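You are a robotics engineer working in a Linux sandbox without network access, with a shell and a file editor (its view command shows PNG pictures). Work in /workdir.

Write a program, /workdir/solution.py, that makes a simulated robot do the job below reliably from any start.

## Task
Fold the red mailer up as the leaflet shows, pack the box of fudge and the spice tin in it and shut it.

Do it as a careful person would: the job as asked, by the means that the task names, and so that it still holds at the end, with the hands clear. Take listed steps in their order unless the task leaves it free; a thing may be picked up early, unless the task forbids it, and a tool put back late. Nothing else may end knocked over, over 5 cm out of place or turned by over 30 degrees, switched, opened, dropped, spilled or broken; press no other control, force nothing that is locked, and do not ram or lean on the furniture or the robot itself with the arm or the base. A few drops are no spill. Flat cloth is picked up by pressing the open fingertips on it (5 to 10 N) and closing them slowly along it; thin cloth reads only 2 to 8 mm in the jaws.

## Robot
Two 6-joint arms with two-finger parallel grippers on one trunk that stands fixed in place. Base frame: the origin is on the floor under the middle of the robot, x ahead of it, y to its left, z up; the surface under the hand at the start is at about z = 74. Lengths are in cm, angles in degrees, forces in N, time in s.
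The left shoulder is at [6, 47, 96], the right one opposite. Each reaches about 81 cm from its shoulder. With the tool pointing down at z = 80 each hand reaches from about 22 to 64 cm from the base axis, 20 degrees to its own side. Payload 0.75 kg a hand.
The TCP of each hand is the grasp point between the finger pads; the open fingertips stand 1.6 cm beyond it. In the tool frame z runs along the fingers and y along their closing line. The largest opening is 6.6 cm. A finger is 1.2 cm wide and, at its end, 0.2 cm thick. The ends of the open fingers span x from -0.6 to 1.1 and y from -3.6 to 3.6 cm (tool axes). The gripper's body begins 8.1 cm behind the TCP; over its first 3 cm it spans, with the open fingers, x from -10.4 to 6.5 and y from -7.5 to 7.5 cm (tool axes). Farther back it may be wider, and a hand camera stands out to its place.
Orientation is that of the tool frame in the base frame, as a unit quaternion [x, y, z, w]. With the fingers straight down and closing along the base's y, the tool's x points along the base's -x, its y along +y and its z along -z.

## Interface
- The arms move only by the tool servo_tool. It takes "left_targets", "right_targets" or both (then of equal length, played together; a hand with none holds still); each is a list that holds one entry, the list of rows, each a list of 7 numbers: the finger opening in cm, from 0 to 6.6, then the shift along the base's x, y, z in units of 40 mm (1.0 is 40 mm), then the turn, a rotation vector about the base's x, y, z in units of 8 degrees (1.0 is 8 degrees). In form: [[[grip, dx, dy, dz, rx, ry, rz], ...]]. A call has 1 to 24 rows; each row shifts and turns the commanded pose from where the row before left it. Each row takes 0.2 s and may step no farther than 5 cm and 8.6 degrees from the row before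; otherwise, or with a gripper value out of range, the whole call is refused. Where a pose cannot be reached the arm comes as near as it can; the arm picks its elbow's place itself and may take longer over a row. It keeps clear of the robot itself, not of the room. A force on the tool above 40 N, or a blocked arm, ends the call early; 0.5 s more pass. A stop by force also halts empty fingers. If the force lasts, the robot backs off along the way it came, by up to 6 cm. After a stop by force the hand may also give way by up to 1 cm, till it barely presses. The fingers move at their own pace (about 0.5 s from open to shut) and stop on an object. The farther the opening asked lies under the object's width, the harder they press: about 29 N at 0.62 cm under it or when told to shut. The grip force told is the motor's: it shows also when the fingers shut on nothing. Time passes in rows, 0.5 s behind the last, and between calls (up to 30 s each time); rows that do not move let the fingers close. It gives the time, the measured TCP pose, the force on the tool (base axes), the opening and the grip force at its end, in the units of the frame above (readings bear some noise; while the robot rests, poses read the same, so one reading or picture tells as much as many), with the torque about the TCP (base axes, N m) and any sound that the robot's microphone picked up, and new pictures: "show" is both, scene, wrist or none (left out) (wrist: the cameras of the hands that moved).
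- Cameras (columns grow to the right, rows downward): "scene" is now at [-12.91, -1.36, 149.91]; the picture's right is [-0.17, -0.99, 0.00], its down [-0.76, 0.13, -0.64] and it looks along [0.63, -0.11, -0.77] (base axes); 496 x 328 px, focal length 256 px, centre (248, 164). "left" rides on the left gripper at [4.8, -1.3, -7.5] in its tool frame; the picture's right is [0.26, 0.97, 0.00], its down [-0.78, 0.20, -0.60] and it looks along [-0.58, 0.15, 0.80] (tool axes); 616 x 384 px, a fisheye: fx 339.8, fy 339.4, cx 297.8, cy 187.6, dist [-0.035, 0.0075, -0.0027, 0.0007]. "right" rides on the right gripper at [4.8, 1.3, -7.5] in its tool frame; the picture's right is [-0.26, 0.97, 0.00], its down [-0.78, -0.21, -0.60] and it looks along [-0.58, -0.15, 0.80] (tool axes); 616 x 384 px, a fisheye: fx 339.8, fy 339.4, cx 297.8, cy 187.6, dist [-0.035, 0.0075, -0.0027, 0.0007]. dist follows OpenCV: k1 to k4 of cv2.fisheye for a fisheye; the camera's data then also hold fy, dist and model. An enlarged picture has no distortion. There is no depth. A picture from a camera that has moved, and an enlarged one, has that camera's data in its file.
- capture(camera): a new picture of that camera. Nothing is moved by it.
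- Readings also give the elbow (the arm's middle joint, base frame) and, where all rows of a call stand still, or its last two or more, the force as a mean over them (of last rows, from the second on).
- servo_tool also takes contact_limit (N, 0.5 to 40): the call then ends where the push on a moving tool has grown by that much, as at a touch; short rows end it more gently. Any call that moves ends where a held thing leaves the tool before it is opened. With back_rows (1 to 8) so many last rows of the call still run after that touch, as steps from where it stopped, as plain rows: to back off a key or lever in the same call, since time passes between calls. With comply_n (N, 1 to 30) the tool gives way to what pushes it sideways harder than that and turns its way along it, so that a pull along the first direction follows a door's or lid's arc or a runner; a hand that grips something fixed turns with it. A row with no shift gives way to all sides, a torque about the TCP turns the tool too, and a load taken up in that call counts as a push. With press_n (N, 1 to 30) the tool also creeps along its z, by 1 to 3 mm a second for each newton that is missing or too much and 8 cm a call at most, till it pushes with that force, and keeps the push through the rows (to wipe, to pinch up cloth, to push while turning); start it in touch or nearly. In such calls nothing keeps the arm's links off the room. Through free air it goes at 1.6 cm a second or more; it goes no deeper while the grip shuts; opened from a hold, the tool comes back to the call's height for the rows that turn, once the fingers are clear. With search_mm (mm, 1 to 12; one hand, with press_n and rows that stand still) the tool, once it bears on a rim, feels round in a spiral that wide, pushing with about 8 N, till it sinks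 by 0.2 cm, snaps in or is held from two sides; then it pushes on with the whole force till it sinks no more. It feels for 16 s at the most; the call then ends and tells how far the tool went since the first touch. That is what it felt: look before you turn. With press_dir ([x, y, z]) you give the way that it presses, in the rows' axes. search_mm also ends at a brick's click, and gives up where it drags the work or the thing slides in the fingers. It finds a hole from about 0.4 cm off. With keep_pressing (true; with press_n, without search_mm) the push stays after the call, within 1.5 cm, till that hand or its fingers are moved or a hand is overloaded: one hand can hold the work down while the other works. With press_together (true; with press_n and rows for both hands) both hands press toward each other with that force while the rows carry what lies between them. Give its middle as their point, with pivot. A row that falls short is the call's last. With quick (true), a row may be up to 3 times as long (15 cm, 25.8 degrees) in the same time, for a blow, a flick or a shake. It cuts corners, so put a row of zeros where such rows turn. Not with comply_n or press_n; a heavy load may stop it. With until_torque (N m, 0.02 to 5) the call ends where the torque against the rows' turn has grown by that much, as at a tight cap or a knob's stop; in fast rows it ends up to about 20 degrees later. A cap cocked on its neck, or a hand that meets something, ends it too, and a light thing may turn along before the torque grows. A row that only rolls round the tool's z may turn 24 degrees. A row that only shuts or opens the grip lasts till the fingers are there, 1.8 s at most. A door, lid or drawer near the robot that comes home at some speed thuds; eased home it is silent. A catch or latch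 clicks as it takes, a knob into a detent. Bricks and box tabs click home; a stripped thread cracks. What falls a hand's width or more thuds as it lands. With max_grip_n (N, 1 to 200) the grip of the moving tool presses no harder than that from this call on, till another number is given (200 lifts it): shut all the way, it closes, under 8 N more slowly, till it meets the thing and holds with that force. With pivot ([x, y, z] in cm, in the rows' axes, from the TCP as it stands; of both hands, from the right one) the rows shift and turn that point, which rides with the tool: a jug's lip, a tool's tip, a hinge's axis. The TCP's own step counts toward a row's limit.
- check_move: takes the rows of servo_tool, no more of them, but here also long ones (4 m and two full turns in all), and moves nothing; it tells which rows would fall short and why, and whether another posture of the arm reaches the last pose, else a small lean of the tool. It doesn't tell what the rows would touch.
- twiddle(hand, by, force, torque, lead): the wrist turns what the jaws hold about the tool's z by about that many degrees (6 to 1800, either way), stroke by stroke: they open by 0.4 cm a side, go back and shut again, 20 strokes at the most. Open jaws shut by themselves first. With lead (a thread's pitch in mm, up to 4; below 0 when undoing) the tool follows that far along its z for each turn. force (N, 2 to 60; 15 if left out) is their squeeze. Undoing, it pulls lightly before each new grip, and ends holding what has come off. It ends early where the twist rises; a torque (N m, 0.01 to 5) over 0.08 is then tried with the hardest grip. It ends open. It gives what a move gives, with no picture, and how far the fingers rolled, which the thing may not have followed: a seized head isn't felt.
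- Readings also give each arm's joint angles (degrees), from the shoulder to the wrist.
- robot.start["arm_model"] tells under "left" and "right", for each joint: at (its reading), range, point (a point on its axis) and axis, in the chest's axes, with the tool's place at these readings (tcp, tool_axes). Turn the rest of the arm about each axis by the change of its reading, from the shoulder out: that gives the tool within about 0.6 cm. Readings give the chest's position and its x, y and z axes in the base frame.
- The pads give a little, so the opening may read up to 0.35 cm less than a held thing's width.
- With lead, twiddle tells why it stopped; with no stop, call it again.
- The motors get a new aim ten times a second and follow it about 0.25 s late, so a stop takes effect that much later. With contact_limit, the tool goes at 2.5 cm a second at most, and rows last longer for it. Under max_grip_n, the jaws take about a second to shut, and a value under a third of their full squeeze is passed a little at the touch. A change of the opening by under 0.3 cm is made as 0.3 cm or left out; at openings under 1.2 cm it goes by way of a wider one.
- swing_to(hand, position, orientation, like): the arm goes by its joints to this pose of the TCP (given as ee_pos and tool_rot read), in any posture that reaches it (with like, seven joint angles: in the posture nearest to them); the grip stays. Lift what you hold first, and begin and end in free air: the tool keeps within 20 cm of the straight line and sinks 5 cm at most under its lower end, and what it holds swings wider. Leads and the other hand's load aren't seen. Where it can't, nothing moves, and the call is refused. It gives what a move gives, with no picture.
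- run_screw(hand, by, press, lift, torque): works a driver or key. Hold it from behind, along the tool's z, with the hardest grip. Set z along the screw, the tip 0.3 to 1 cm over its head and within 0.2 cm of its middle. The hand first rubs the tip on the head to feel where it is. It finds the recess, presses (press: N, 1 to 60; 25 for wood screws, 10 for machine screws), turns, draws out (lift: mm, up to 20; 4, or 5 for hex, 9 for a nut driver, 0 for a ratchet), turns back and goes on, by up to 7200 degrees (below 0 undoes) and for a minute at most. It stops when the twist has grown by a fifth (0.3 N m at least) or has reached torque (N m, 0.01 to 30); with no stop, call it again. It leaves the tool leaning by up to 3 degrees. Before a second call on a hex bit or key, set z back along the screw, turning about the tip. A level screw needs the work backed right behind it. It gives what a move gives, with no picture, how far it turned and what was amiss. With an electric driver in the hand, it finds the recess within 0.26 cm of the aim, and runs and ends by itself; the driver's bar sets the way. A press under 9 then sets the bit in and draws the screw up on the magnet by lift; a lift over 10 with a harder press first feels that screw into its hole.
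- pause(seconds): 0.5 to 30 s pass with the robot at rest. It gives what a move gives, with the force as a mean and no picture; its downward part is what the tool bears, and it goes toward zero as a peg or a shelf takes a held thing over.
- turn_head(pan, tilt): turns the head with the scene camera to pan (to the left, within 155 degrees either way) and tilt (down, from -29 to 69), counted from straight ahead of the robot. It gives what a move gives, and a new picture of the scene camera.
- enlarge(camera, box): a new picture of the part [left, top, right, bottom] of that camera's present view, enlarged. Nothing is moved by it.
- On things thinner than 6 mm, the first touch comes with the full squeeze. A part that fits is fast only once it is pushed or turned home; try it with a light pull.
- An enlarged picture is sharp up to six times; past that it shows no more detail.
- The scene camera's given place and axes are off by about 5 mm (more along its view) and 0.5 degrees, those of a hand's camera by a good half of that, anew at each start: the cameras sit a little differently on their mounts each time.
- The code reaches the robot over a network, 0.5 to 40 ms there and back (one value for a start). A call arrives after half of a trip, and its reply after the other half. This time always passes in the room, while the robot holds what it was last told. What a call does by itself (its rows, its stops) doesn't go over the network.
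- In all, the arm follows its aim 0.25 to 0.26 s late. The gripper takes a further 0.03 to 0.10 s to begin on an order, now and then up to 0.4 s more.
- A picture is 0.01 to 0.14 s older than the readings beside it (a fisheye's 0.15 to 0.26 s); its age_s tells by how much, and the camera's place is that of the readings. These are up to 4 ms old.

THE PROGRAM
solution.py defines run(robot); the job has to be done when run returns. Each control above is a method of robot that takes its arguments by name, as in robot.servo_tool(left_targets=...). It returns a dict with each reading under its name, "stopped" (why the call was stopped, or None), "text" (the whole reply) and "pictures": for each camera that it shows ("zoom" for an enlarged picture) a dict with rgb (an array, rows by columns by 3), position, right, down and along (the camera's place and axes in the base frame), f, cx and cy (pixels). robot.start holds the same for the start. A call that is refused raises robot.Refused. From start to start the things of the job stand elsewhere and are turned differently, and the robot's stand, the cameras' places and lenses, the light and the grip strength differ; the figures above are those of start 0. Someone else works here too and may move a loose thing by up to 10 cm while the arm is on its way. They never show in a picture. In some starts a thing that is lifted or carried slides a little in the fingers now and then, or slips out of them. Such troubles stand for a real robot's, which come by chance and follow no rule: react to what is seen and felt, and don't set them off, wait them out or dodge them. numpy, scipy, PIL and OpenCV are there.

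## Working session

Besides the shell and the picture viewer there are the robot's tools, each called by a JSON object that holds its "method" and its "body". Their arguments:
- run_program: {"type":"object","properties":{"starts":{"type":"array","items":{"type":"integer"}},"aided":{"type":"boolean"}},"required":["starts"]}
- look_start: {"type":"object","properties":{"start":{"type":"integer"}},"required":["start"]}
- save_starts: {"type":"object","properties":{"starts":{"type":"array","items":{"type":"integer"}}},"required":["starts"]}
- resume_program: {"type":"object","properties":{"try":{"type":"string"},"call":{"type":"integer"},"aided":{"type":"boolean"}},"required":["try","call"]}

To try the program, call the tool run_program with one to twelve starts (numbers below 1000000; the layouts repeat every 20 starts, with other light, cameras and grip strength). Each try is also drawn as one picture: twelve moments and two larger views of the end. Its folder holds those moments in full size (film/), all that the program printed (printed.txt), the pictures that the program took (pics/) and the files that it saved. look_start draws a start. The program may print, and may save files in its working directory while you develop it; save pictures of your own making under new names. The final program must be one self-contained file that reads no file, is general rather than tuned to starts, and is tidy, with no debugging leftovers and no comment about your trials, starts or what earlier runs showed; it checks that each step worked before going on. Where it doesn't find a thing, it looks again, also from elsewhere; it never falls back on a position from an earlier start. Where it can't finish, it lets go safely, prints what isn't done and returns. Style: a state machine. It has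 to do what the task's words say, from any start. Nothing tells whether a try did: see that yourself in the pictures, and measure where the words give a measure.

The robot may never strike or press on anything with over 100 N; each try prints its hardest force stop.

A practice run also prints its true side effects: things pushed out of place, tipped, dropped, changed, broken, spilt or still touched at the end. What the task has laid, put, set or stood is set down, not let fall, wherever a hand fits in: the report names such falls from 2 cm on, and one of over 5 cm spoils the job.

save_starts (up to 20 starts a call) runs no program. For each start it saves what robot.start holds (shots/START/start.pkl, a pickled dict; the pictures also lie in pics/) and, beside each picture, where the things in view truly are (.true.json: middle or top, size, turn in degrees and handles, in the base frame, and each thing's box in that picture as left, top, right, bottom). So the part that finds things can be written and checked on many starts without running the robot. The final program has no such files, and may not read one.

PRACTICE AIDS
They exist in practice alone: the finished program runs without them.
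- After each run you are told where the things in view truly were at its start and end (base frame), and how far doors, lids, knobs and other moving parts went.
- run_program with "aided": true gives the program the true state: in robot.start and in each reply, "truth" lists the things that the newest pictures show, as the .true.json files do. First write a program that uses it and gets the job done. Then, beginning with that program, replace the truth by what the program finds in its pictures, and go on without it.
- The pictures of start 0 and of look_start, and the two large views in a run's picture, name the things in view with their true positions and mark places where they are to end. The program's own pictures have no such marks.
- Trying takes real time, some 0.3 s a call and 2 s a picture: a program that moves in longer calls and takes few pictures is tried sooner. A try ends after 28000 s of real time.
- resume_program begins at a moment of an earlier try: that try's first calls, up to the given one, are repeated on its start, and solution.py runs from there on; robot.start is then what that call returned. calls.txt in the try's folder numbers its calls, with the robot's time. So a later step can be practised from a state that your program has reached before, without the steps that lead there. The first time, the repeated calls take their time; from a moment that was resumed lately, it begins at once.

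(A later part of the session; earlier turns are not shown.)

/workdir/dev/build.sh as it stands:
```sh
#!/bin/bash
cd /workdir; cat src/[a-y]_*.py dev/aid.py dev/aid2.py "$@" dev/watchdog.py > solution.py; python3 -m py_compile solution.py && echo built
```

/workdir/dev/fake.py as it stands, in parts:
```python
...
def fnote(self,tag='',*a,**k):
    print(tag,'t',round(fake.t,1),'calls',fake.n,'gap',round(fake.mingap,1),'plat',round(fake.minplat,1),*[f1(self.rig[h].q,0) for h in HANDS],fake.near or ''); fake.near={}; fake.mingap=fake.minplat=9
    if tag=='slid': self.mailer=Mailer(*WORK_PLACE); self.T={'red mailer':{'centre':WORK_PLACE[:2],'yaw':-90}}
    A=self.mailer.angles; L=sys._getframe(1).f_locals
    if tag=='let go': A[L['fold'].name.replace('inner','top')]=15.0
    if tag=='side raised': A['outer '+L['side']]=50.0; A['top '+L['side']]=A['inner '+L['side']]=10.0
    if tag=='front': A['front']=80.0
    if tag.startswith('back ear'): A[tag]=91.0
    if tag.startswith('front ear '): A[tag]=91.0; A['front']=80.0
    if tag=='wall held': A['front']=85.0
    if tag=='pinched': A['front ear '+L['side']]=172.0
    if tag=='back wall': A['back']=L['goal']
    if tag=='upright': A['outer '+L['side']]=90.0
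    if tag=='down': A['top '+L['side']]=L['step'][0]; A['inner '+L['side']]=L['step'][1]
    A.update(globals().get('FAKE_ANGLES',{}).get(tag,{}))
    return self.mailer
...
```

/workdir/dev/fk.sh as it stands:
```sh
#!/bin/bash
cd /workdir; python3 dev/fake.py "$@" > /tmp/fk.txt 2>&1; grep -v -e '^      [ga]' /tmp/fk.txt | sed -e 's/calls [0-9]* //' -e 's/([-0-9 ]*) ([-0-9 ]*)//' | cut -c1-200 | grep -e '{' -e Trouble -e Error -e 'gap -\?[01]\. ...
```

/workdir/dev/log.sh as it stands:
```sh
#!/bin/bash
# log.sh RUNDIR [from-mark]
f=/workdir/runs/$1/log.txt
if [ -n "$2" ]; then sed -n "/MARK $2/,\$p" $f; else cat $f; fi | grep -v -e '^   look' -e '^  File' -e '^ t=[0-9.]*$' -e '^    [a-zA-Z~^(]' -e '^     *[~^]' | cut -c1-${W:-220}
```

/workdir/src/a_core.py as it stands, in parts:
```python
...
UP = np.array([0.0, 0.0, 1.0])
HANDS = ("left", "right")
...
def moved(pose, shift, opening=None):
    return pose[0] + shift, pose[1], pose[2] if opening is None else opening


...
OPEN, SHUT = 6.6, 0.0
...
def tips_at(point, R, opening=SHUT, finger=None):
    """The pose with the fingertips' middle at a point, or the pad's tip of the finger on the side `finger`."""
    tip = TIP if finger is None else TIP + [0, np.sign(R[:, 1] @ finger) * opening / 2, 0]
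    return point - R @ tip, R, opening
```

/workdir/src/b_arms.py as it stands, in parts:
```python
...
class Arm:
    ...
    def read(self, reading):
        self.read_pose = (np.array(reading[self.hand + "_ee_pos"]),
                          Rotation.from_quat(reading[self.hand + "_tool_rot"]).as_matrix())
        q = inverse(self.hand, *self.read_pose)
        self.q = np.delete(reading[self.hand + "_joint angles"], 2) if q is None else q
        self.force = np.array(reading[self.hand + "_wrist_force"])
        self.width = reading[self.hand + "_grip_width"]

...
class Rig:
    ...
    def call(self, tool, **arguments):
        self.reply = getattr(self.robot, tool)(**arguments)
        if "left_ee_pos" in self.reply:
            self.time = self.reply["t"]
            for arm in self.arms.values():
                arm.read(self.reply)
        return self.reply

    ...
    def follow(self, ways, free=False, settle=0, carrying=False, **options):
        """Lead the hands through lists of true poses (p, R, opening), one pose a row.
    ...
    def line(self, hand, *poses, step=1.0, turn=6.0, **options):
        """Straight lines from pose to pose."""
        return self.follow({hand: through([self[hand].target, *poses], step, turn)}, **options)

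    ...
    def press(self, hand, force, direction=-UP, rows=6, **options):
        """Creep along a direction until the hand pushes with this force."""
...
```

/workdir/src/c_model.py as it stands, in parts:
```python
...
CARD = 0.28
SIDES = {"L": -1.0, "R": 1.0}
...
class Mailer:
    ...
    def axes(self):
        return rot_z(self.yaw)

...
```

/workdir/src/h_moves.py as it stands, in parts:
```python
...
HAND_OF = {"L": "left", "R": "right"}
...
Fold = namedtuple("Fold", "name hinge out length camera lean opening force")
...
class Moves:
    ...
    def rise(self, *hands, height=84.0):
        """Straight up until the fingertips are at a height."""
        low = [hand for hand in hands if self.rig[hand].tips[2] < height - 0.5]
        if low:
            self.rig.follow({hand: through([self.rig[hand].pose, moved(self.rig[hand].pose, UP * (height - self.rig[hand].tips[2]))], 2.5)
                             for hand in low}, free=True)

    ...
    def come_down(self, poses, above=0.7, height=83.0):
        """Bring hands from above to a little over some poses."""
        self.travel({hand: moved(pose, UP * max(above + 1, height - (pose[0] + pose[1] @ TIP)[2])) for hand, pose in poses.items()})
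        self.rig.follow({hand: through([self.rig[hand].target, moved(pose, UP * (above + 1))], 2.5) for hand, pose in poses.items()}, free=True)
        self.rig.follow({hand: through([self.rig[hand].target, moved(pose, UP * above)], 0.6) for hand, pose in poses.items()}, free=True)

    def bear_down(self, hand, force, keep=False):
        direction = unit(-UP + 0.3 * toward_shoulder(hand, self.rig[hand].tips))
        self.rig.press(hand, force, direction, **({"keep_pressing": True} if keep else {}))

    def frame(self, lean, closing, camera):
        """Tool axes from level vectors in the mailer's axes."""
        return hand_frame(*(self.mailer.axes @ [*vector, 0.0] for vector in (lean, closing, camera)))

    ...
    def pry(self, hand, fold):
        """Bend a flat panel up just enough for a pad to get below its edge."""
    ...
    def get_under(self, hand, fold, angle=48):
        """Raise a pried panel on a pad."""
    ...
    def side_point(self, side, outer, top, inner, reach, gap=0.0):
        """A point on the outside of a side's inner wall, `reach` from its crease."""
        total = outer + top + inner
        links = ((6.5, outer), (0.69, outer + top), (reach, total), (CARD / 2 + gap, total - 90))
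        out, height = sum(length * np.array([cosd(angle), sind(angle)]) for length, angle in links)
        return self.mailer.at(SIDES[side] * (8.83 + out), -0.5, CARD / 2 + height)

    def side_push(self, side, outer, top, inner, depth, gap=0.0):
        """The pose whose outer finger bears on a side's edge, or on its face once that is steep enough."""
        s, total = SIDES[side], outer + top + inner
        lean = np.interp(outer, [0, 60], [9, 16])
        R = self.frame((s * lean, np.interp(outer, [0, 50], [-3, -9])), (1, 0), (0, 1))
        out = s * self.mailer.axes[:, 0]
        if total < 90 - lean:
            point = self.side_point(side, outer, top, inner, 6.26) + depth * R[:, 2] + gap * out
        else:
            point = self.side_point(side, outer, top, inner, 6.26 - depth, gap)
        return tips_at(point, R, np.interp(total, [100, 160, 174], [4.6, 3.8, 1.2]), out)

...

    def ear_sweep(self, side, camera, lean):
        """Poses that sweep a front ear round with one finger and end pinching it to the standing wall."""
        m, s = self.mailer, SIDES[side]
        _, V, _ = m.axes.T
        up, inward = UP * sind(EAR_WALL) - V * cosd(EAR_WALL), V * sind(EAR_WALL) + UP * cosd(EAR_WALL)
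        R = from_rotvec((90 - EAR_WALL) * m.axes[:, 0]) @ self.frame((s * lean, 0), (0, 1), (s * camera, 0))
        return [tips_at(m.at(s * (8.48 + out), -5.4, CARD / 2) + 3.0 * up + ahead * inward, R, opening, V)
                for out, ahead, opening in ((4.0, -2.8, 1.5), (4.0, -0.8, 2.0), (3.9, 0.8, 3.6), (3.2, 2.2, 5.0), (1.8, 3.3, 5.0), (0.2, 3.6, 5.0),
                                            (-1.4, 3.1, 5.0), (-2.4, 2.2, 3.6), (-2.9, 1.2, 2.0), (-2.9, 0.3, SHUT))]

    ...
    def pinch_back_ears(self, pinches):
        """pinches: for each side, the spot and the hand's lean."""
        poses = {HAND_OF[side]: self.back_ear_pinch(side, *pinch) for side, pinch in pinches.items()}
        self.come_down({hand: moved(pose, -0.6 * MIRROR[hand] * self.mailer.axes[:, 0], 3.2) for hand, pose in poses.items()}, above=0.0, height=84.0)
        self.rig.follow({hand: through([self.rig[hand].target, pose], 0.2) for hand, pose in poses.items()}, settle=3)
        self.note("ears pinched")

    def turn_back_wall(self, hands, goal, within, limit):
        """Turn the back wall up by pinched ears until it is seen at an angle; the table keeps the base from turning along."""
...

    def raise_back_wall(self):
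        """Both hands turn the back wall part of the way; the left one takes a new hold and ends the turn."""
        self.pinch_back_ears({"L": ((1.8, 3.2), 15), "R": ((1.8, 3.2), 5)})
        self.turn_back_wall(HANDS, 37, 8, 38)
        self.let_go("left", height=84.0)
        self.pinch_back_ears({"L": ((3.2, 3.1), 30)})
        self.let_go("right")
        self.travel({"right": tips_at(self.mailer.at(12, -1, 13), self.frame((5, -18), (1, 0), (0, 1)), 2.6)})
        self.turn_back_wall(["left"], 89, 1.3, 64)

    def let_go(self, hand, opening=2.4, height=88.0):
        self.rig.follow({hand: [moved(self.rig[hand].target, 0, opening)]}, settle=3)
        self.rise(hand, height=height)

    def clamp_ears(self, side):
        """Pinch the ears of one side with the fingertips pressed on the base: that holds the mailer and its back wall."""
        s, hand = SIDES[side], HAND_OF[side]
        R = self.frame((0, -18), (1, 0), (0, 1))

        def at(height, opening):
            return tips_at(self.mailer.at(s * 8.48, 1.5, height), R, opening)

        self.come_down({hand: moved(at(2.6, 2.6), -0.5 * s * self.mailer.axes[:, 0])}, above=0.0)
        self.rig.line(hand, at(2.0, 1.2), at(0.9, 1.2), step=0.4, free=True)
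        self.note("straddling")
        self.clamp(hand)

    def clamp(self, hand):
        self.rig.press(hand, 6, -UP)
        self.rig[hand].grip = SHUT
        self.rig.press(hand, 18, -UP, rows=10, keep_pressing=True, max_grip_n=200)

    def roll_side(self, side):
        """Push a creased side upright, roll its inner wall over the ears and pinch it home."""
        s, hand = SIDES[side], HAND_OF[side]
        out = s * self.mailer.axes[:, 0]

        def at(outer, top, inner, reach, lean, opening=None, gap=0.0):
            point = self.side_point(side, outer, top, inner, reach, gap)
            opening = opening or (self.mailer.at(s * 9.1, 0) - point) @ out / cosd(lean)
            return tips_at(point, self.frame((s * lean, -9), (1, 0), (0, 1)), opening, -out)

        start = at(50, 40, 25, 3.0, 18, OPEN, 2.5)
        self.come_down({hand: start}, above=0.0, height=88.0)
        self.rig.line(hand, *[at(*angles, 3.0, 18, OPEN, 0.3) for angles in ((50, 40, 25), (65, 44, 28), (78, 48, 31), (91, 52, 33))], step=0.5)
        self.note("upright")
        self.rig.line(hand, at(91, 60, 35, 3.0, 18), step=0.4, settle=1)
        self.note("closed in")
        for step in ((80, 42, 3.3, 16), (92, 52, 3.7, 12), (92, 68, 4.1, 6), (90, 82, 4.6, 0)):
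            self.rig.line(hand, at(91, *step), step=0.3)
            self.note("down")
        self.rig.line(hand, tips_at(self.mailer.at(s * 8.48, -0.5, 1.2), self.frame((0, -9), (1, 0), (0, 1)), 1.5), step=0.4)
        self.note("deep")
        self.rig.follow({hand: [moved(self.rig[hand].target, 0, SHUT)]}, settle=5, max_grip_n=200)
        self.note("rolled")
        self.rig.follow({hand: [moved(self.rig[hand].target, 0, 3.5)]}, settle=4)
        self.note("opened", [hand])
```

View /workdir/runs/036_start40/film.png

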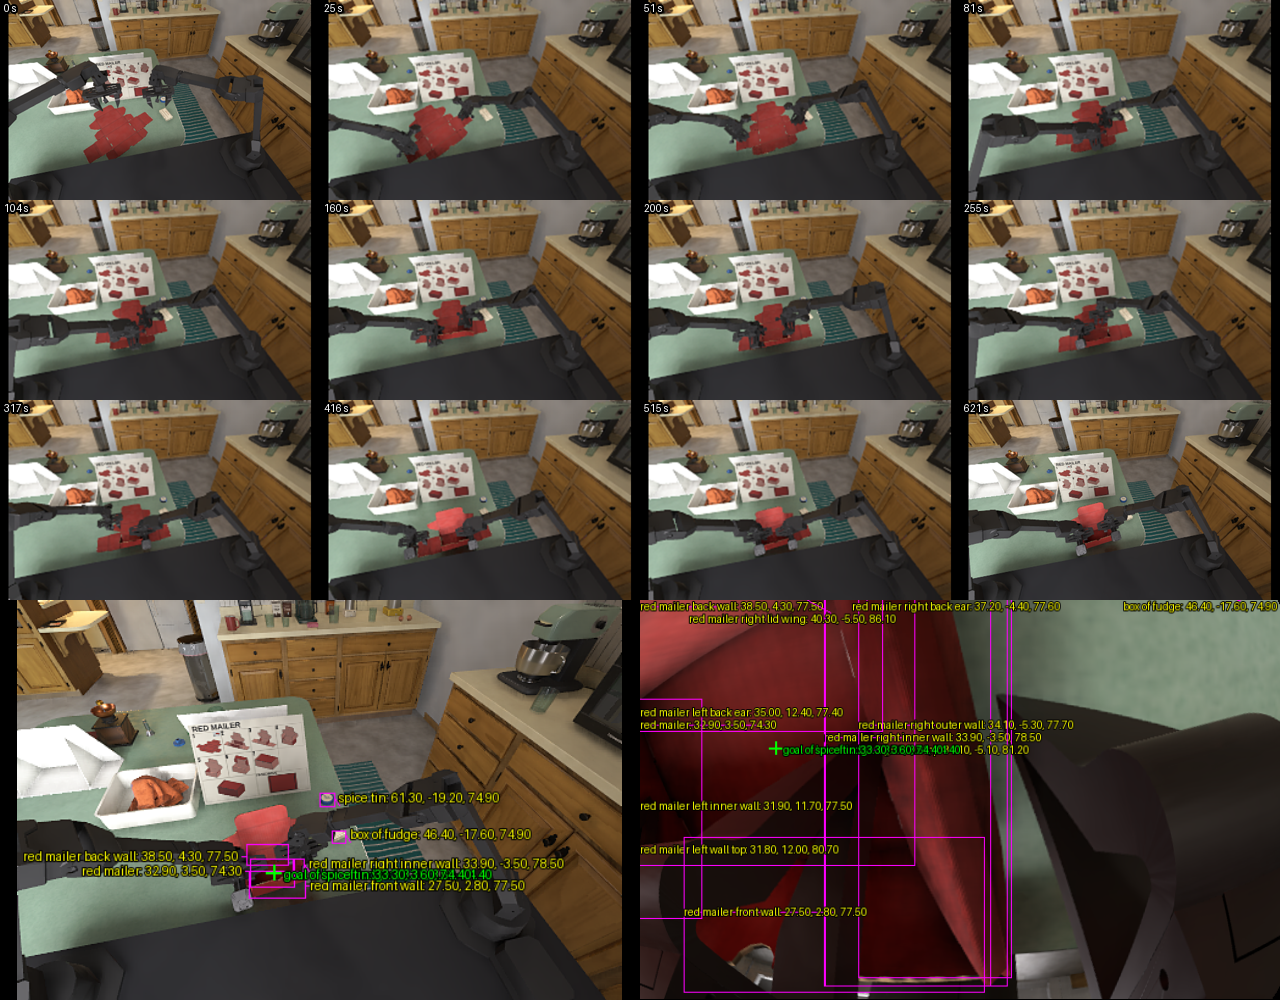

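```bash
cd /workdir; for s in 33 40 58; do ls -l --time-style=full-iso runs/036_start$s/log.txt runs/036_start$s/hang.txt runs/036_start$s/film.png | awk '{print $7,$9}'; ls runs/036_start$s/pics | wc -l; done; grep -n "43\|stopped" runs/036_start40/log.txt | grep -i -e force -e stopped | cut -c1-250 | head; W=200 dev/log.sh 036_start40 | grep -v "^      risen" | sed -n '1,40p'
```

```text
00:00:00.000000000 runs/036_start33/film.png
15:20:38.414914417 runs/036_start33/hang.txt
15:39:54.006956653 runs/036_start33/log.txt
184
00:00:00.000000000 runs/036_start40/film.png
15:20:39.422914454 runs/036_start40/hang.txt
15:51:31.090982131 runs/036_start40/log.txt
320
00:00:00.000000000 runs/036_start58/film.png
15:20:38.774914430 runs/036_start58/hang.txt
15:49:33.899585111 runs/036_start58/log.txt
298
3:      >> stopped in row 5 (left hand): the force on the tool passed its limit at 43 N (the readings are from after the stop); the commanded pose is now the measured one
212:      >> stopped in row 4 (left hand): the held thing left the tool; the commanded pose is now the measured one
269:      >> stopped in row 3 (right hand): the held thing left the tool; the commanded pose is now the measured one
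272:      >> stopped in row 4 (right hand): the held thing left the tool; the commanded pose is now the measured one
274:      >> stopped in row 1 (right hand): the held thing left the tool; the commanded pose is now the measured one
calibrated [(array([-0.43, -0.03,  0.26,  2.34, -2.71,  1.57]), array([-0.07, -0.09,  0.13])), (array([-0.45, -0.27,  0.2 , -0.73,  0.84,  1.73]), array([ 0.14,  0.03, -0.17]))] 37.52875444802337 13.2
   [servo_tool t=22.9 rows=6] l tips=[28.11 30.01 74.31] F=[ 0.3  0.1 -0.2] g=0.0 
      >> stopped in row 5 (left hand): the force on the tool passed its limit at 43 N (the readings are from after the stop); the commanded pose is now the measured one
sliding t=28.6 | l (37.21 24.30 0.33) e(0.00 0.00 0.00) F(-6 6 12) g0.00 | r (37.98 -12.52 0.44) e(0.00 0.00 0.00) F(7 4 11) g0.00 || M=(37.0, 7.3, 74.2, -81.0, 0)
sliding t=30.2 | l (37.09 24.01 0.34) e(0.00 0.00 0.00) F(1 -3 10) g0.00 | r (36.64 -13.26 0.44) e(0.00 0.00 0.00) F(7 9 9) g0.00 || M=(36.5, 6.9, 74.2, -82.0, 0)
sliding t=31.6 | l (37.00 24.24 0.31) e(0.00 0.00 0.00) F(1 -3 5) g0.00 | r (36.57 -13.46 0.41) e(0.00 0.00 0.00) F(-2 3 7) g0.00
sliding t=32.8
slid t=40.2 | l (30.89 31.62 19.57) e(0.00 0.00 0.00) F(3 -2 -0) g0.00 | r (31.00 -21.61 19.87) e(0.00 0.00 0.00) F(3 2 0) g0.00 || M=(36.4, 6.6, 74.2, -82.0, 0)
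sliding t=53.2 | l (36.56 24.54 0.33) e(0.00 0.00 0.00) F(-7 2 12) g0.00 | r (37.81 -13.25 0.32) e(0.00 0.00 0.00) F(5 3 8) g0.00 || M=(36.8, 6.1, 74.2, -86.0, 0)
sliding t=54.6 | l (36.78 24.51 0.33) e(0.00 0.00 0.00) F(-4 1 9) g0.00 | r (37.00 -13.31 0.28) e(0.00 0.00 0.00) F(7 3 9) g0.00 || M=(36.6, 6.0, 74.2, -88.0, 0)
slid t=62.0 | l (30.74 31.64 19.49) e(0.00 0.00 0.00) F(4 -1 -1) g0.00 | r (31.30 -21.85 19.66) e(0.00 0.00 0.00) F(2 3 -1) g0.00 || M=(36.5, 6.0, 74.2, -88.0, 0)
#### MARK placed t 63.2 call 39
slipped t=84.9 | l (31.13 2.61 1.37) e(0.00 0.00 0.00) F(1 0 -2) g6.60 | r (41.21 1.96 0.53) e(0.61 0.03 -0.02) F(1 -1 23) g0.00 || M=(37.7, 6.7, 74.1, -89.0, 0) | front 1.1
let go t=86.9 | l (26.97 2.61 1.39) e(0.00 0.00 0.00) F(1 -2 -2) g6.60
lifted t=102.6 | l (31.35 2.60 4.73) e(0.00 0.00 0.00) F(-11 4 2) g6.60 | r (41.42 1.94 0.54) e(0.80 0.01 -0.01) F(4 -0 23) g0.00 || M=(38.0, 6.7, 74.1, -90.0, 0) | front 39.1
let go t=104.4 | l (27.65 2.82 4.55) e(0.00 0.00 0.00) F(2 -4 -1) g6.60 | front 14.3
lifted t=117.3 | l (32.28 9.12 4.21) e(0.00 0.00 0.00) F(-6 -0 -2) g6.60 || M=(38.1, 6.8, 74.1, -91.0, 0) | front 48.3
led t=121.7 | l (40.40 8.89 3.90) e(-0.28 -0.20 0.57) F(-7 5 10) g6.60 | front 142.3 | front ear L -14.7 | front ear R -14.7
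held t=152.3 | l (40.63 8.88 3.66) e(-0.06 -0.21 0.32) F(-6 4 8) g6.60 || M=(38.1, 6.7, 74.1, -91.0, 0) | front 146.0 | front ear L -26.4 | front ear R -26.4
front t=155.7 | l (34.21 9.02 10.06) e(0.00 0.00 0.00) F(1 -0 -2) g6.60 | front 87.1 | front ear L -12.2 | front ear R -12.2
#### MARK front t 156.9 call 104
{'L': (-1, 15), 'R': (-1, 15)}
wall held t=163.3 | l (33.03 11.91 3.10) e(0.12 -0.04 -0.06) F(-2 2 3) g0.19 | front 84.9
sweep t=171.6 | l (33.20 11.92 3.10) e(0.29 -0.03 -0.06) F(-0 0 2) g0.19 | r (32.02 -5.56 3.00) e(-0.03 -0.18 -0.10) F(-2 -4 1) g5.02 || M=(38.5, 7.0, 74.2, -89.0, 0) | front ear R 36.7
sweep t=174.2 | r (33.20 -1.12 3.15) e(0.11 -0.30 -0.02) F(-2 -5 1) g5.04 || M=(38.5, 6.9, 74.2, -89.0, 0) | front ear R 123.6
sweep t=175.6 | r (33.02 0.36 3.16) e(0.28 -0.33 0.01) F(-1 -4 0) g1.99 || M=(38.2, 6.7, 74.2, -91.0, 0) | front ear R 162.6
pinched t=177.4 | r (33.05 0.47 3.17) e(0.21 -0.21 0.01) F(-2 -5 1) g0.60 | front ear R 172.0
sweep t=186.6 | l (32.45 18.22 2.89) e(-0.23 0.09 -0.21) F(-3 4 2) g5.02 | r (33.19 0.55 3.19) e(0.35 -0.15 0.03) F(-0 -3 0) g0.60 || M=(38.3, 6.8, 74.2, -91.0, 0) | front ear L 43.3
sweep t=189.2 | l (33.51 13.76 3.04) e(-0.02 0.23 -0.14) F(-2 4 -0) g5.04 | front 85.6 | front ear L 124.0
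sweep t=190.5 | l (33.15 12.11 3.04) e(0.03 0.09 -0.11) F(-0 3 0) g2.02 || M=(38.0, 7.1, 74.2, -89.0, 0) | front ear L 160.9
pinched t=192.3 | l (33.22 12.10 3.06) e(0.01 0.07 -0.09) F(-1 2 1) g0.65 || M=(38.1, 7.0, 74.2, -90.0, 0) | front ear L 172.0
carried t=195.2 | l (29.14 10.58 3.07) e(-0.04 0.12 -0.09) F(2 -3 -2) g0.62 | r (28.99 -0.85 3.16) e(0.14 0.02 0.01) F(3 4 0) g0.58 || M=(34.1, 5.4, 74.2, -90.0, 0)
front ear R t=198.2 | r (31.22 -0.95 9.51) e(0.00 0.00 0.00) F(-0 0 -2) g6.58 || M=(33.9, 5.4, 74.2, -91.0, 0) | front ear R 103.5
front ear L t=201.1 | l (31.13 10.73 10.13) e(0.00 0.00 0.00) F(0 1 -2) g6.60 | r (31.23 -0.93 9.69) e(0.01 0.02 0.18) F(1 1 -1) g6.58 || M=(33.5, 4.8, 74.2, -89.0, 0) | front 83.8 | front ear L 102.0
#### MARK front ears t 202.3 call 147
lifted t=240.9 | l (36.47 7.61 0.57) e(0.06 -0.01 -0.02) F(-4 6 25) g0.00 | r (41.00 -4.70 5.06) e(0.00 0.00 0.00) F(-0 -3 0) g3.19 || M=(33.1, 4.6, 74.1, -88.0, 0) | back ear R 64.0 | front 87.7 | fr
let go t=242.9 | r (40.98 -9.35 4.62) e(0.00 0.00 0.00) F(4 3 -1) g3.17 | back ear R 29.2
lifted t=249.9 | r (41.11 -4.70 2.95) e(0.00 0.00 0.00) F(-4 -4 -0) g3.19 | back ear R 58.9
led t=255.1 | r (40.85 1.16 1.43) e(0.07 0.07 0.21) F(-3 -4 2) g3.17 | back ear R 169.8
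held t=258.7
```

```bash
cd /workdir; python3 - <<'E'
s=open('src/h_moves.py').read()
old=s[s.index('    def side_push(self'):s.index('    def ear_sweep(self')]
new='''    def side_push(self, side, outer, top, inner, depth, gap=0.0, opening=4.6):
        """The pose whose outer finger bears on a side's edge, or on its face once that is steep enough."""
        s, total = SIDES[side], outer + top + inner
        lean = np.interp(outer, [0, 60], [9, 16])
        R = self.frame((s * lean, np.interp(outer, [0, 50], [-3, -9])), (1, 0), (0, 1))
        out = s * self.mailer.axes[:, 0]
        if total < 90 - lean:
            point = self.side_point(side, outer, top, inner, 6.26) + depth * R[:, 2] + gap * out
        else:
            point = self.side_point(side, outer, top, inner, 6.26 - depth, gap)
        return tips_at(point, R, opening, out)

    def raise_side(self, side):
        """Bend a side up against the ears and fold the strip at its top over, so that both creases set."""
        s, hand = SIDES[side], HAND_OF[side]
        fold = Fold("inner " + side, (s * 15.33, -0.5), (s, 0), 6.95, (0, 1), (9 * s, -3), 4.6, 10)
        self.pry(hand, fold)
        self.get_under(hand, fold, 40)
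        self.rig.follow({hand: [self.side_push(side, a, 10, np.interp(a, [30, 70], [38, 33]), np.interp(a, [3, 45], [1.0, 2.0]))
                                for a in np.arange(3, 60, 3)]})
        self.rig.follow({hand: [self.side_push(side, a, np.interp(a, [60, 90], [10, 7]), np.interp(a, [60, 90], [33, 22]),
                                               np.interp(a, [60, 88], [2.2, 5.1]), 0.0, np.interp(a, [60, 80], [4.6, OPEN]))
                                for a in np.arange(60, 91, 2)]})
        self.note("raised")
        for tops in (np.arange(12, 45, 6), np.arange(48, 75, 6), np.arange(78, 103, 6)):
            self.rig.follow({hand: [self.side_push(side, 92, top, 34, 5.1, -0.15, OPEN) for top in tops]})
            self.note("top")
        self.rig.call("pause", seconds=5)
        self.note("held", [hand])
        self.rig.follow({hand: [self.side_push(side, *angles, 5.1, gap, OPEN) for *angles, gap in
                                ((88, 88, 24, 0), (82, 76, 20, 0), (76, 66, 18, 0), (70, 58, 16, 0), (62, 52, 15, 0), (54, 50, 14, 0), (48, 48, 13, 0.8))]}, free=True)
        self.rise(hand, height=90.0)
        self.note("side raised")

'''
s=s.replace(old,new)
old=s[s.index('    def raise_back_wall(self'):s.index('    def let_go(self')]
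new='''    def raise_back_wall(self):
        """Both hands turn the back wall part of the way; the left one ends the turn while the right one holds the base."""
        self.pinch_back_ears({"L": ((1.8, 3.2), 15), "R": ((1.8, 3.2), 5)})
        self.turn_back_wall(HANDS, 37, 8, 38)
        self.let_go("left", height=84.0)
        self.pinch_back_ears({"L": ((3.2, 3.1), 30)})
        self.let_go("right", height=84.0)
        self.come_down({"right": self.astride("R", CARD, 3.0, 0.4)}, above=0.5)
        self.rig.press("right", 5)
        self.rig.press("right", 18, keep_pressing=True)
        self.note("astride")
        self.turn_back_wall(["left"], 89, 1.3, 64)

'''
s=s.replace(old,new)
old=s[s.index('    def clamp_ears(self'):s.index('    def clamp(self')]
new='''    def astride(self, side, height, opening, inward=0.0):
        """The pose with a finger on each side of the line where a side's ears stand."""
        return tips_at(self.mailer.at(SIDES[side] * (8.48 - inward), 1.5, height), self.frame((0, -18), (1, 0), (0, 1)), opening)

    def clamp_ears(self, side):
        """Pinch the ears of one side with the fingertips pressed on the base: that holds the mailer and its back wall."""
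        hand = HAND_OF[side]
        self.rig.line(hand, moved(self.rig[hand].pose, 1.2 * UP), self.astride(side, 1.2, 1.2), self.astride(side, 0.8, 1.2), step=0.4, free=True)
        self.note("straddling")
        self.clamp(hand)

'''
s=s.replace(old,new)
old=s[s.index('        start = at(50, 40, 25'):]
new='''        def low(opening, lean=2):
            return tips_at(self.mailer.at(s * 9.05, -0.5, 0.75), self.frame((s * lean, -9), (1, 0), (0, 1)), opening, out)

        self.come_down({hand: at(50, 50, 15, 3.0, 18, OPEN, 2.5)}, above=0.0, height=88.0)
        self.rig.line(hand, *[at(*angles, 3.0, 18, OPEN, 0.3) for angles in ((50, 50, 15), (65, 54, 18), (78, 58, 21), (91, 62, 23))], step=0.5)
        self.rig.line(hand, at(91, 70, 25, 3.0, 18), at(91, 86, 32, 3.3, 16), step=0.4)
        self.note("closed in")
        self.rig.line(hand, at(91, 93, 41, 4.0, 12), at(91, 95, 50, 5.2, 6), low(4.2), step=0.4)
        self.note("down")
        for opening in (2.6, 1.8, 1.2):
            self.rig.line(hand, low(opening), step=0.1)
            self.note("closing")
        self.rig.follow({hand: [low(SHUT, 1)]}, settle=5, max_grip_n=200)
        self.note("rolled")
        self.rig.follow({hand: [low(SHUT, 0)]}, settle=10, max_grip_n=4)
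        self.note("eased")
        self.rig.follow({hand: [moved(self.rig[hand].target, 0, 2.5)]}, settle=4, max_grip_n=200)
        self.note("opened", [hand])
'''
s=s.replace(old,new)
s=s.replace('''        self.rig.press(hand, force, direction, **({"keep''','''        self.rig.press(hand, 4, direction)
        self.rig.press(hand, force, direction, **({"keep''')
open('src/h_moves.py','w').write(s)
s=open('dev/fake.py').read()
s=s.replace("    if tag=='down': A['top '+L['side']]=L['step'][0]; A['inner '+L['side']]=L['step'][1]\n","    if tag=='down': A['top '+L['side']]=95.0; A['inner '+L['side']]=55.0; A['outer '+L['side']]=90.0\n    if tag=='rolled': A['top '+L['side']]=A['inner '+L['side']]=90.0\n")
s=s.replace("A['top '+L['side']]=A['inner '+L['side']]=10.0","A['top '+L['side']]=55.0; A['inner '+L['side']]=13.0")
open('dev/fake.py','w').write(s)
E
dev/build.sh dev/e10.py; dev/fk.sh 0 x | tail -32
```

```text
built
astride t 240.0 gap 2.4 plat 2.7  {'r:back ear R': -0.2}
back wall t 244.5 gap 1.6 plat 2.7  {'l:lid': 0.6, 'l:back ear L': -0.2, 'l:wing L': 0.6}
straddling t 246.4 gap 1.6 plat 2.7  {'r:back ear R': 0.4, 'r:front ear R': 0.4}
clamped t 250.6 gap 2.0 plat 2.7  {'r:back ear R': -0.2, 'r:front ear R': -0.2}
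released t 253.8 gap 2.0 plat 2.7  {'l:lid': 0.6, 'l:back ear L': -0.2, 'l:wing L': 0.6}
top t 275.6 gap 0.9 plat 2.7  
top t 277.3 gap 0.7 plat 2.7  
top t 279.0 gap 0.7 plat 2.7  {'l:front ear L': 0.4}
side raised t 287.6 gap 1.0 plat 2.7  {'l:front ear L': 0.4}
closed in t 298.1 gap 5.2 plat 2.7  {'l:inner L': -0.9, 'l:top L': 0.0, 'l:outer L': 0.6, 'l:front ear L': 0.6, 'l:back ear L': 0.6}
down t 301.0 gap 0.8 plat 2.7  {'l:back ear L': 0.5, 'l:front ear L': 0.5, 'l:inner L': -1.4, 'l:outer L': -0.2}
closing t 303.3 gap 0.8 plat 2.7  {'l:back ear L': 0.5, 'l:front ear L': 0.5, 'l:outer L': 0.1, 'l:top L': 0.3, 'l:inner L': -0.6}
closing t 304.8 gap 1.6 plat 2.7  {'l:back ear L': 0.5, 'l:front ear L': 0.5, 'l:outer L': 0.1, 'l:top L': 0.3, 'l:inner L': -0.7}
closing t 306.1 gap 2.0 plat 2.7  {'l:back ear L': 0.3, 'l:front ear L': 0.2, 'l:outer L': 0.1, 'l:top L': -0.1, 'l:inner L': -1.0}
rolled t 308.0 gap 2.3 plat 2.7  {'l:back ear L': -0.5, 'l:front ear L': -0.9, 'l:outer L': -0.5, 'l:top L': -1.2, 'l:inner L': -1.2}
eased t 310.9 gap 2.5 plat 2.7  {'l:back ear L': -0.5, 'l:front ear L': -0.9, 'l:outer L': -0.5, 'l:top L': -1.2, 'l:inner L': -1.2}
opened t 312.6 gap 2.5 plat 2.7  {'l:back ear L': -0.5, 'l:front ear L': -0.8, 'l:outer L': -0.4, 'l:top L': -1.1, 'l:inner L': -1.0}
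held t 317.7 gap 2.5 plat 2.7  {'l:back ear L': -0.5, 'l:front ear L': -0.8, 'l:top L': -1.1, 'l:inner L': -1.0, 'l:outer L': -0.4}
released t 321.1 gap 2.5 plat 2.7  {'r:back ear R': -0.2, 'r:front ear R': -0.2}
top t 342.7 gap 1.5 plat 2.8  
top t 344.4 gap 1.2 plat 2.8  
top t 346.1 gap 1.2 plat 2.8  {'r:front ear R': 0.4}
side raised t 354.7 gap 1.6 plat 2.8  {'r:front ear R': 0.4}
closed in t 365.2 gap 5.6 plat 2.8  {'r:inner R': -0.9, 'r:top R': 0.0, 'r:outer R': 0.6, 'r:front ear R': 0.6, 'r:back ear R': 0.6}
down t 368.1 gap 1.3 plat 2.8  {'r:back ear R': 0.5, 'r:front ear R': 0.5, 'r:inner R': -1.4, 'r:outer R': -0.2}
closing t 370.4 gap 1.3 plat 2.8  {'r:back ear R': 0.5, 'r:front ear R': 0.5, 'r:outer R': 0.1, 'r:top R': 0.3, 'r:inner R': -0.6}
closing t 371.9 gap 2.1 plat 2.8  {'r:back ear R': 0.5, 'r:front ear R': 0.5, 'r:outer R': 0.1, 'r:top R': 0.3, 'r:inner R': -0.7}
closing t 373.2 gap 2.5 plat 2.8  {'r:back ear R': 0.3, 'r:front ear R': 0.2, 'r:outer R': 0.1, 'r:top R': -0.1, 'r:inner R': -1.0}
rolled t 375.1 gap 2.8 plat 2.8  {'r:back ear R': -0.5, 'r:front ear R': -0.9, 'r:outer R': -0.5, 'r:top R': -1.2, 'r:inner R': -1.2}
eased t 378.0 gap 3.1 plat 2.8  {'r:back ear R': -0.5, 'r:front ear R': -0.9, 'r:outer R': -0.5, 'r:top R': -1.2, 'r:inner R': -1.2}
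opened t 379.7 gap 3.1 plat 2.8  {'r:back ear R': -0.5, 'r:front ear R': -0.8, 'r:outer R': -0.4, 'r:top R': -1.1, 'r:inner R': -1.1}
opened t 379.7 calls 168 gap 3.1 plat 2.8 (54 33 106 -12 36 -117) (60 44 82 -10 50 -113) {'r:back ea
```

```bash
cd /workdir; sed -i 's/\[low(SHUT, 1)\]/[moved(low(1.0, 1), 0, SHUT)]/; s/\[low(SHUT, 0)\]/[moved(low(1.0, 0), 0, SHUT)]/' src/h_moves.py; dev/build.sh dev/e10.py; dev/fk.sh 0 x | grep -e rolled -e eased; grep MARK runs/036_start*/log.txt
```

```text
built
released t 253.8 gap 2.0 plat 2.7  {'l:lid': 0.6, 'l:back ear L': -0.2, 'l:wing L': 0.6}
rolled t 308.0 gap 2.2 plat 2.7  {'l:back ear L': -0.4, 'l:front ear L': -0.4, 'l:outer L': -0.4, 'l:top L': -0.7, 'l:inner L': -0.9}
eased t 310.9 gap 2.0 plat 2.7  {'l:back ear L': -0.4, 'l:front ear L': -0.4, 'l:outer L': -0.4, 'l:top L': -0.7, 'l:inner L': -0.7}
released t 321.1 gap 2.0 plat 2.7  {'r:back ear R': -0.2, 'r:front ear R': -0.2}
rolled t 375.1 gap 2.3 plat 2.8  {'r:back ear R': -0.4, 'r:front ear R': -0.4, 'r:outer R': -0.4, 'r:top R': -0.7, 'r:inner R': -0.9}
eased t 378.0 gap 2.1 plat 2.8  {'r:back ear R': -0.4, 'r:front ear R': -0.4, 'r:outer R': -0.4, 'r:top R': -0.7, 'r:inner R': -0.7}
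runs/036_start33/log.txt:#### MARK placed t 81.7 call 49
runs/036_start33/log.txt:#### MARK front t 183.5 call 122
runs/036_start33/log.txt:#### MARK front ears t 228.7 call 165
runs/036_start33/log.txt:#### MARK ear R t 289.9 call 216
runs/036_start33/log.txt:#### MARK ear L t 361.7 call 270
runs/036_start40/log.txt:#### MARK placed t 63.2 call 39
runs/036_start40/log.txt:#### MARK front t 156.9 call 104
runs/036_start40/log.txt:#### MARK front ears t 202.3 call 147
runs/036_start40/log.txt:#### MARK ear R t 263.4 call 197
runs/036_start40/log.txt:#### MARK ear L t 334.4 call 250
runs/036_start40/log.txt:#### MARK back t 395.7 call 287
runs/036_start40/log.txt:#### MARK side L t 493.0 call 380
runs/036_start40/log.txt:#### MARK roll L t 518.5 call 404
runs/036_start40/log.txt:#### MARK side R t 593.6 call 471
runs/036_start40/log.txt:#### MARK roll R t 620.8 call 496
runs/036_start58/log.txt:#### MARK placed t 66.7 call 42
runs/036_start58/log.txt:#### MARK front t 151.8 call 98
runs/036_start58/log.txt:#### MARK front ears t 196.7 call 141
runs/036_start58/log.txt:#### MARK ear R t 256.9 call 191
runs/036_start58/log.txt:#### MARK ear L t 331.0 call 249
runs/036_start58/log.txt:#### MARK back t 391.7 call 286
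runs/036_start58/log.txt:#### MARK side L t 458.8 call 348
runs/036_start58/log.txt:#### MARK roll L t 484.5 call 373
runs/036_start58/log.txt:#### MARK side R t 558.1 call 440
runs/036_start58/log.txt:#### MARK roll R t 581.6 call 463
```

{"method": "resume_program", "body": {"try": "036_start58", "call": 286, "aided": true}}

```text
start 58: the program ran to its end; ended at 576 s after 164 calls; force stops 0; side effects: gift mailer left side is still touched; gift mailer left inner is still touched; picture: runs/037_start58/film.png
truly, at the start (base frame, cm): red mailer middle [34.2, 13.7, 74.1], turned -103.0 degrees; box of fudge middle [38.4, -12.9, 74.9], turned -23.0 degrees; red mailer inside top [34.6, 13.6, 74.3], turned -103.0 degrees; spice tin middle [53.7, -12.4, 74.9], turned 63.0 degrees; red mailer front wall middle [25.9, 15.6, 74.1], turned to -0.0 degrees (shut 90.0, open 0.0); red mailer back wall middle [42.7, 11.7, 74.1], turned to -0.0 degrees (shut 90.0, open 0.0); red mailer right outer wall middle [31.5, 1.9, 74.1], turned to -0.0 degrees (shut 90.0, open 0.0); red mailer left outer wall middle [37.0, 25.4, 74.1], turned to -0.0 degrees (shut 90.0, open 0.0); red mailer right front ear middle [23.5, 5.0, 74.1], turned to -0.0 degrees (shut 90.0, open 0.0); red mailer left front ear middle [28.5, 26.2, 74.1], turned to -0.0 degrees (shut 90.0, open 0.0); red mailer right back ear middle [40.0, 1.1, 74.1], turned to 0.0 degrees (shut 90.0, open 0.0); red mailer left back ear middle [45.0, 22.3, 74.1], turned to 0.0 degrees (shut 90.0, open 0.0); red mailer right wall top middle [30.6, -1.6, 74.1], turned to 0.0 degrees (shut 90.0, open 0.0); red mailer left wall top middle [37.9, 28.9, 74.1], turned to 0.0 degrees (shut 90.0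, open 0.0); red mailer lid middle [50.9, 9.7, 74.1], turned to -0.0 degrees (shut 90.0, open 0.0); red mailer right inner wall middle [29.8, -5.0, 74.1], turned to 0.0 degrees (shut 90.0, open 0.0)
truly, at the end (base frame, cm): red mailer middle [33.1, 2.3, 74.5], turned -89.0 degrees; box of fudge middle [47.1, -17.2, 74.9], turned -16.0 degrees; red mailer inside top [33.5, 2.3, 74.6], turned -89.0 degrees; spice tin middle [53.7, -12.4, 74.9], turned 63.0 degrees; red mailer right outer wall middle [33.2, -6.4, 78.1], turned to 89.9 degrees (shut 90.0, open 0.0); red mailer right inner wall middle [33.2, -5.7, 78.3], turned to 109.2 degrees (shut 90.0, open 0.0); red mailer left outer wall middle [33.0, 11.3, 77.4], turned to 89.6 degrees (shut 90.0, open 0.0); red mailer left inner wall middle [33.0, 10.6, 77.5], turned to 93.1 degrees (shut 90.0, open 0.0); red mailer right front ear middle [30.1, -6.1, 78.0], turned to 89.5 degrees (shut 90.0, open 0.0); red mailer left front ear middle [29.9, 10.9, 77.3], turned to 89.5 degrees (shut 90.0, open 0.0); red mailer right back ear middle [36.2, -6.0, 77.9], turned to 89.5 degrees (shut 90.0, open 0.0); red mailer left back ear middle [36.0, 11.0, 77.3], turned to 89.5 degrees (shut 90.0, open 0.0); red mailer right wall top middle [33.2, -5.9, 81.4], turned to 69.4 degrees (shut 90.0, open 0.0); red mailer left wall top middle [33.0, 11.1, 80.7], turned to 87.4 degrees (shut 90.0, open 0.0); red mailer front wall middle [27.6, 2.4, 77.7], turned to 88.1 degrees (shut 90.0, open 0.0); red mailer back wall middle [38.5, 2.5, 77.8], turned to 90.1 degrees (shut 90.0, open 0.0)
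truly, parts that move: red mailer front wall turns from 90 (shut) to 0 (open) degrees: -0 at the start, -0 to 146.5 on the way, 88.1 at the end; red mailer back wall turns from 90 (shut) to 0 (open) degrees: -0 at the start, -0 to 90.8 on the way, 90.1 at the end; red mailer right outer wall turns from 90 (shut) to 0 (open) degrees: -0 at the start, -3.2 to 90.5 on the way, 89.9 at the end; red mailer left outer wall turns from 90 (shut) to 0 (open) degrees: -0 at the start, -0.1 to 90.7 on the way, 89.6 at the end; red mailer right front ear turns from 90 (shut) to 0 (open) degrees: -0 at the start, -27.9 to 172 on the way, 89.5 at the end; red mailer left front ear turns from 90 (shut) to 0 (open) degrees: -0 at the start, -27.9 to 172 on the way, 89.5 at the end; red mailer right back ear turns from 90 (shut) to 0 (open) degrees: 0 at the start, 0 to 172 on the way, 89.5 at the end; red mailer left back ear turns from 90 (shut) to 0 (open) degrees: 0 at the start, 0 to 172 on the way, 89.5 at the end
```

```bash
cd /workdir; W=240 dev/log.sh 037_start58 | grep -v "^      risen"
```

```text
released t=395.1 | l (35.40 12.26 14.05) e(0.00 0.00 0.00) F(-0 0 -2) g2.38 | r (34.04 -4.40 0.77) e(0.03 0.04 -0.01) F(-6 -6 18) g0.19 || M=(32.3, 3.8, 74.2, -90.0, 0) | back 90.7 | back ear L 90.3 | back ear R 90.6 | front 87.2 | front ea
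lifted t=413.4 | l (31.64 21.18 5.71) e(0.00 0.00 0.00) F(-3 7 4) g4.67 | r (34.18 -4.41 0.76) e(0.17 0.03 -0.02) F(-4 -4 18) g0.18 || M=(32.3, 3.7, 74.1, -89.0, 0) | front ear L 101.6 | inner L 42.8 | top L 11.6
let go t=415.4 | l (31.70 25.50 5.90) e(0.00 0.00 0.00) F(3 -2 -2) g4.58 || M=(32.3, 3.7, 74.2, -89.0, 0) | inner L 16.3 | top L -1.0
lifted t=426.7 | l (31.36 20.74 4.19) e(0.00 0.00 0.00) F(0 2 -3) g4.61 | inner L 40.3 | outer L 3.2 | top L 11.4
raised t=435.2 | l (31.87 8.89 9.46) e(0.21 0.07 0.16) F(-1 5 3) g6.46 || M=(32.3, 3.8, 74.2, -89.0, 0) | inner L 24.7 | outer L 90.4 | outer R 0.8 | top L 6.3
top t=437.1 | l (31.98 7.52 8.51) e(0.30 0.02 0.25) F(-2 6 4) g6.46 || M=(32.3, 3.8, 74.1, -89.0, 0) | back ear L 100.1 | inner L 37.0 | top L 43.4
top t=438.9 | l (31.95 7.11 7.80) e(0.26 -0.23 0.44) F(2 -1 5) g6.42 | top L 64.6
top t=440.6 | l (31.97 7.27 7.05) e(0.30 -0.38 0.55) F(2 -2 7) g6.42 | back ear L 99.4 | inner L 37.8 | top L 83.8
held t=446.2 | l (31.93 7.42 6.90) e(0.26 -0.24 0.40) F(1 -0 5) g6.42 | r (34.27 -4.32 0.78) e(0.25 0.11 -0.01) F(-4 -3 18) g0.19 | back ear L 98.8 | front ear L 94.2 | inner L 35.3 | outer L 88.9 | top L 91.1
side raised t=449.9 | l (31.74 14.00 16.05) e(0.00 0.00 0.00) F(-1 0 -3) g6.43 || M=(32.3, 3.8, 74.2, -89.0, 0) | inner L 18.9 | top L 51.2
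#### MARK side L t 451.0 call 342
closed in t=462.5 | l (32.34 11.20 4.69) e(0.32 0.39 0.07) F(-3 12 7) g3.39 || M=(32.4, 3.8, 74.1, -89.0, 0) | back ear L 96.7 | front ear L 95.7 | inner L 31.5 | top L 90.6
down t=465.6 | l (32.28 10.83 1.09) e(0.35 0.17 0.27) F(-0 7 4) g4.18 | back ear L 95.4 | front ear L 94.0 | inner L 50.6 | outer L 90.5 | top L 98.6
closing t=467.9 | l (32.28 11.49 0.86) e(0.36 0.04 0.06) F(3 -1 0) g2.80 | back ear L 89.4 | front ear L 89.7 | inner L 65.8 | outer L 89.1 | top L 96.1
closing t=469.6 | l (32.23 11.93 0.90) e(0.32 0.08 0.11) F(0 1 -2) g1.90 | r (34.39 -4.31 0.77) e(0.37 0.12 -0.02) F(-2 -3 18) g0.19 || M=(32.4, 3.8, 74.2, -89.0, 0) | inner L 93.3 | top L 77.0
   [servo_tool t=471.1 rows=4] l tips=[32.24 12.27 74.86] F=[ 2.8 -1.2 -1.2] g=1.26 
      >> stopped in row 4 (left hand): the held thing left the tool; the commanded pose is now the measured one
closing t=472.0 | l (32.20 12.21 1.04) e(0.29 0.06 0.26) F(4 1 -2) g1.30 || M=(32.4, 3.8, 74.2, -89.0, 1) | back ear R 91.3 | front 86.4 | inner L 109.4 | outer L 89.9 | top L 69.3
rolled t=474.0 | l (32.21 12.35 1.14) e(0.30 0.10 0.38) F(-0 6 0) g0.83 || M=(32.5, 3.7, 74.3, -89.0, 1) | top L 71.1
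eased t=476.9 | inner L 107.7 | top L 72.4
opened t=478.9 | l (32.04 12.10 1.23) e(0.13 -0.14 0.48) F(-1 2 0) g2.54 || M=(32.5, 3.7, 74.2, -89.0, 0) | inner L 102.2 | top L 77.0
#### MARK roll L t 479.9 call 365
   [servo_tool t=486.2 rows=10] l tips=[32.44 12.27 74.88] F=[-5.7 13.3 18.3] g=0.83 
      >> heard: click, click
held t=486.2 | l (32.44 12.27 0.88) e(0.00 0.00 0.00) F(-6 13 18) g0.83 | r (34.58 -4.45 0.76) e(0.56 -0.02 -0.03) F(-2 -5 19) g0.19 || M=(32.6, 3.6, 74.1, -89.0, 0) | back ear R 91.9 | front 87.2 | inner L 100.3 | top L 80.0
released t=489.7 | l (32.59 11.64 0.87) e(0.13 -0.59 -0.01) F(-4 9 20) g0.83 | r (34.21 -4.59 12.37) e(0.00 0.00 0.00) F(-0 -0 -2) g2.38 || M=(32.7, 2.9, 74.3, -90.0, 1)
lifted t=509.6 | l (32.76 11.39 0.85) e(0.28 -0.82 -0.04) F(-3 8 18) g0.83 | r (32.37 -13.98 4.54) e(0.00 0.00 0.00) F(-1 -4 0) g4.62 || M=(32.8, 2.7, 74.2, -90.0, 0) | inner L 99.5 | inner R 35.5 | outer R 6.0 | top L 80.9 | top R 12.0
let go t=511.8 | r (32.49 -18.67 4.80) e(0.00 0.00 0.00) F(4 3 -1) g4.59 || M=(32.8, 2.7, 74.4, -90.0, 2) | inner L 98.8 | inner R 15.2 | outer R -0.2 | top L 81.6 | top R 0.8
lifted t=522.7 | l (32.80 11.25 0.85) e(0.32 -0.96 -0.04) F(-2 6 18) g0.83 | r (32.70 -13.96 3.97) e(0.00 0.00 0.00) F(-1 -3 -1) g4.62 || M=(32.9, 2.6, 74.3, -90.0, 1) | front 87.9 | inner R 38.4 | outer R 2.4 | top R 12.8
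raised t=531.3 | l (32.85 11.14 0.80) e(0.37 -1.07 -0.09) F(-2 5 19) g0.83 | r (32.70 -2.32 9.33) e(0.13 -0.27 0.03) F(-1 -4 1) g6.58 || M=(33.0, 2.5, 74.4, -90.0, 2) | inner L 97.7 | inner R 21.4 | outer R 88.3 | top L 82.7 | top R 4.7
top t=533.3 | r (32.84 -0.97 8.50) e(0.27 -0.24 0.24) F(-3 -7 4) g6.59 || M=(33.0, 2.4, 74.3, -90.0, 1) | back ear R 94.3 | front ear R 94.5 | inner R 32.3 | outer R 90.5 | top R 35.8
top t=535.0 | r (32.93 -0.68 7.79) e(0.35 -0.10 0.43) F(1 -4 6) g6.59 || M=(33.0, 2.4, 74.1, -89.0, 0) | top R 49.9
top t=536.8 | r (32.87 -0.58 7.22) e(0.29 0.31 0.71) F(2 2 6) g6.54 | top R 67.8
held t=542.3 | r (32.88 -0.73 7.05) e(0.31 0.16 0.55) F(2 1 5) g6.54 | inner R 31.4 | outer R 89.0 | top R 74.7
side raised t=546.0 | r (32.71 -7.43 15.90) e(0.00 0.00 0.00) F(-0 -1 -2) g6.58 || M=(33.0, 2.4, 74.4, -89.0, 2) | inner L 95.5 | inner R 17.4 | top L 85.0 | top R 40.8
#### MARK side R t 547.1 call 427
closed in t=558.0 | l (32.92 10.95 0.80) e(0.44 -1.25 -0.10) F(-2 4 18) g0.83 | r (33.10 -4.12 4.86) e(0.02 -0.01 0.22) F(-1 -4 3) g4.27 || M=(33.0, 2.3, 74.4, -90.0, 1) | inner R 29.5 | outer R 90.5 | top R 81.3
down t=561.0 | r (33.30 -4.17 1.15) e(0.33 -0.18 0.32) F(-3 -7 5) g4.03 || M=(33.0, 2.3, 74.1, -90.0, 0) | back 90.1 | inner R 48.4 | top R 98.9
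   [servo_tool t=563.9 rows=9] r tips=[33.3  -4.93 74.93] F=[ 1.5  0.7 -0.9] g=2.59 
      >> stopped in row 9 (right hand): the held thing left the tool; the commanded pose is now the measured one
closing t=564.8 | r (33.28 -4.89 1.04) e(0.31 -0.10 0.24) F(-0 -7 1) g2.62 || M=(33.1, 2.3, 74.2, -90.0, 1) | back ear R 90.7 | front ear R 90.4 | inner L 94.7 | inner R 66.5 | outer R 89.2 | top L 85.8 | top R 95.2
closing t=566.9 | r (33.33 -5.07 1.41) e(0.36 0.10 0.63) F(1 2 0) g2.11 || M=(33.1, 2.3, 74.4, -89.0, 2) | back ear R 89.4 | front ear R 89.7 | inner L 93.9 | inner R 81.2 | top L 86.6 | top R 85.2
closing t=568.2 | r (33.41 -5.28 1.46) e(0.42 0.19 0.69) F(2 -2 0) g1.63 | inner R 95.7 | top R 75.5
rolled t=570.2 | r (33.45 -5.60 1.37) e(0.46 -0.02 0.61) F(-2 -5 1) g0.86 || M=(33.1, 2.4, 74.4, -89.0, 2) | inner R 109.8 | outer R 90.0 | top R 70.3
eased t=573.1 || M=(33.1, 2.3, 74.4, -89.0, 2) | inner R 108.8 | top R 71.4
opened t=575.1 | r (33.23 -5.43 1.44) e(0.24 0.14 0.69) F(-2 -2 1) g2.45 || M=(33.1, 2.3, 74.5, -89.0, 2) | inner L 93.1 | top L 87.3 | top R 69.4
#### MARK roll R t 576.1 call 450
```

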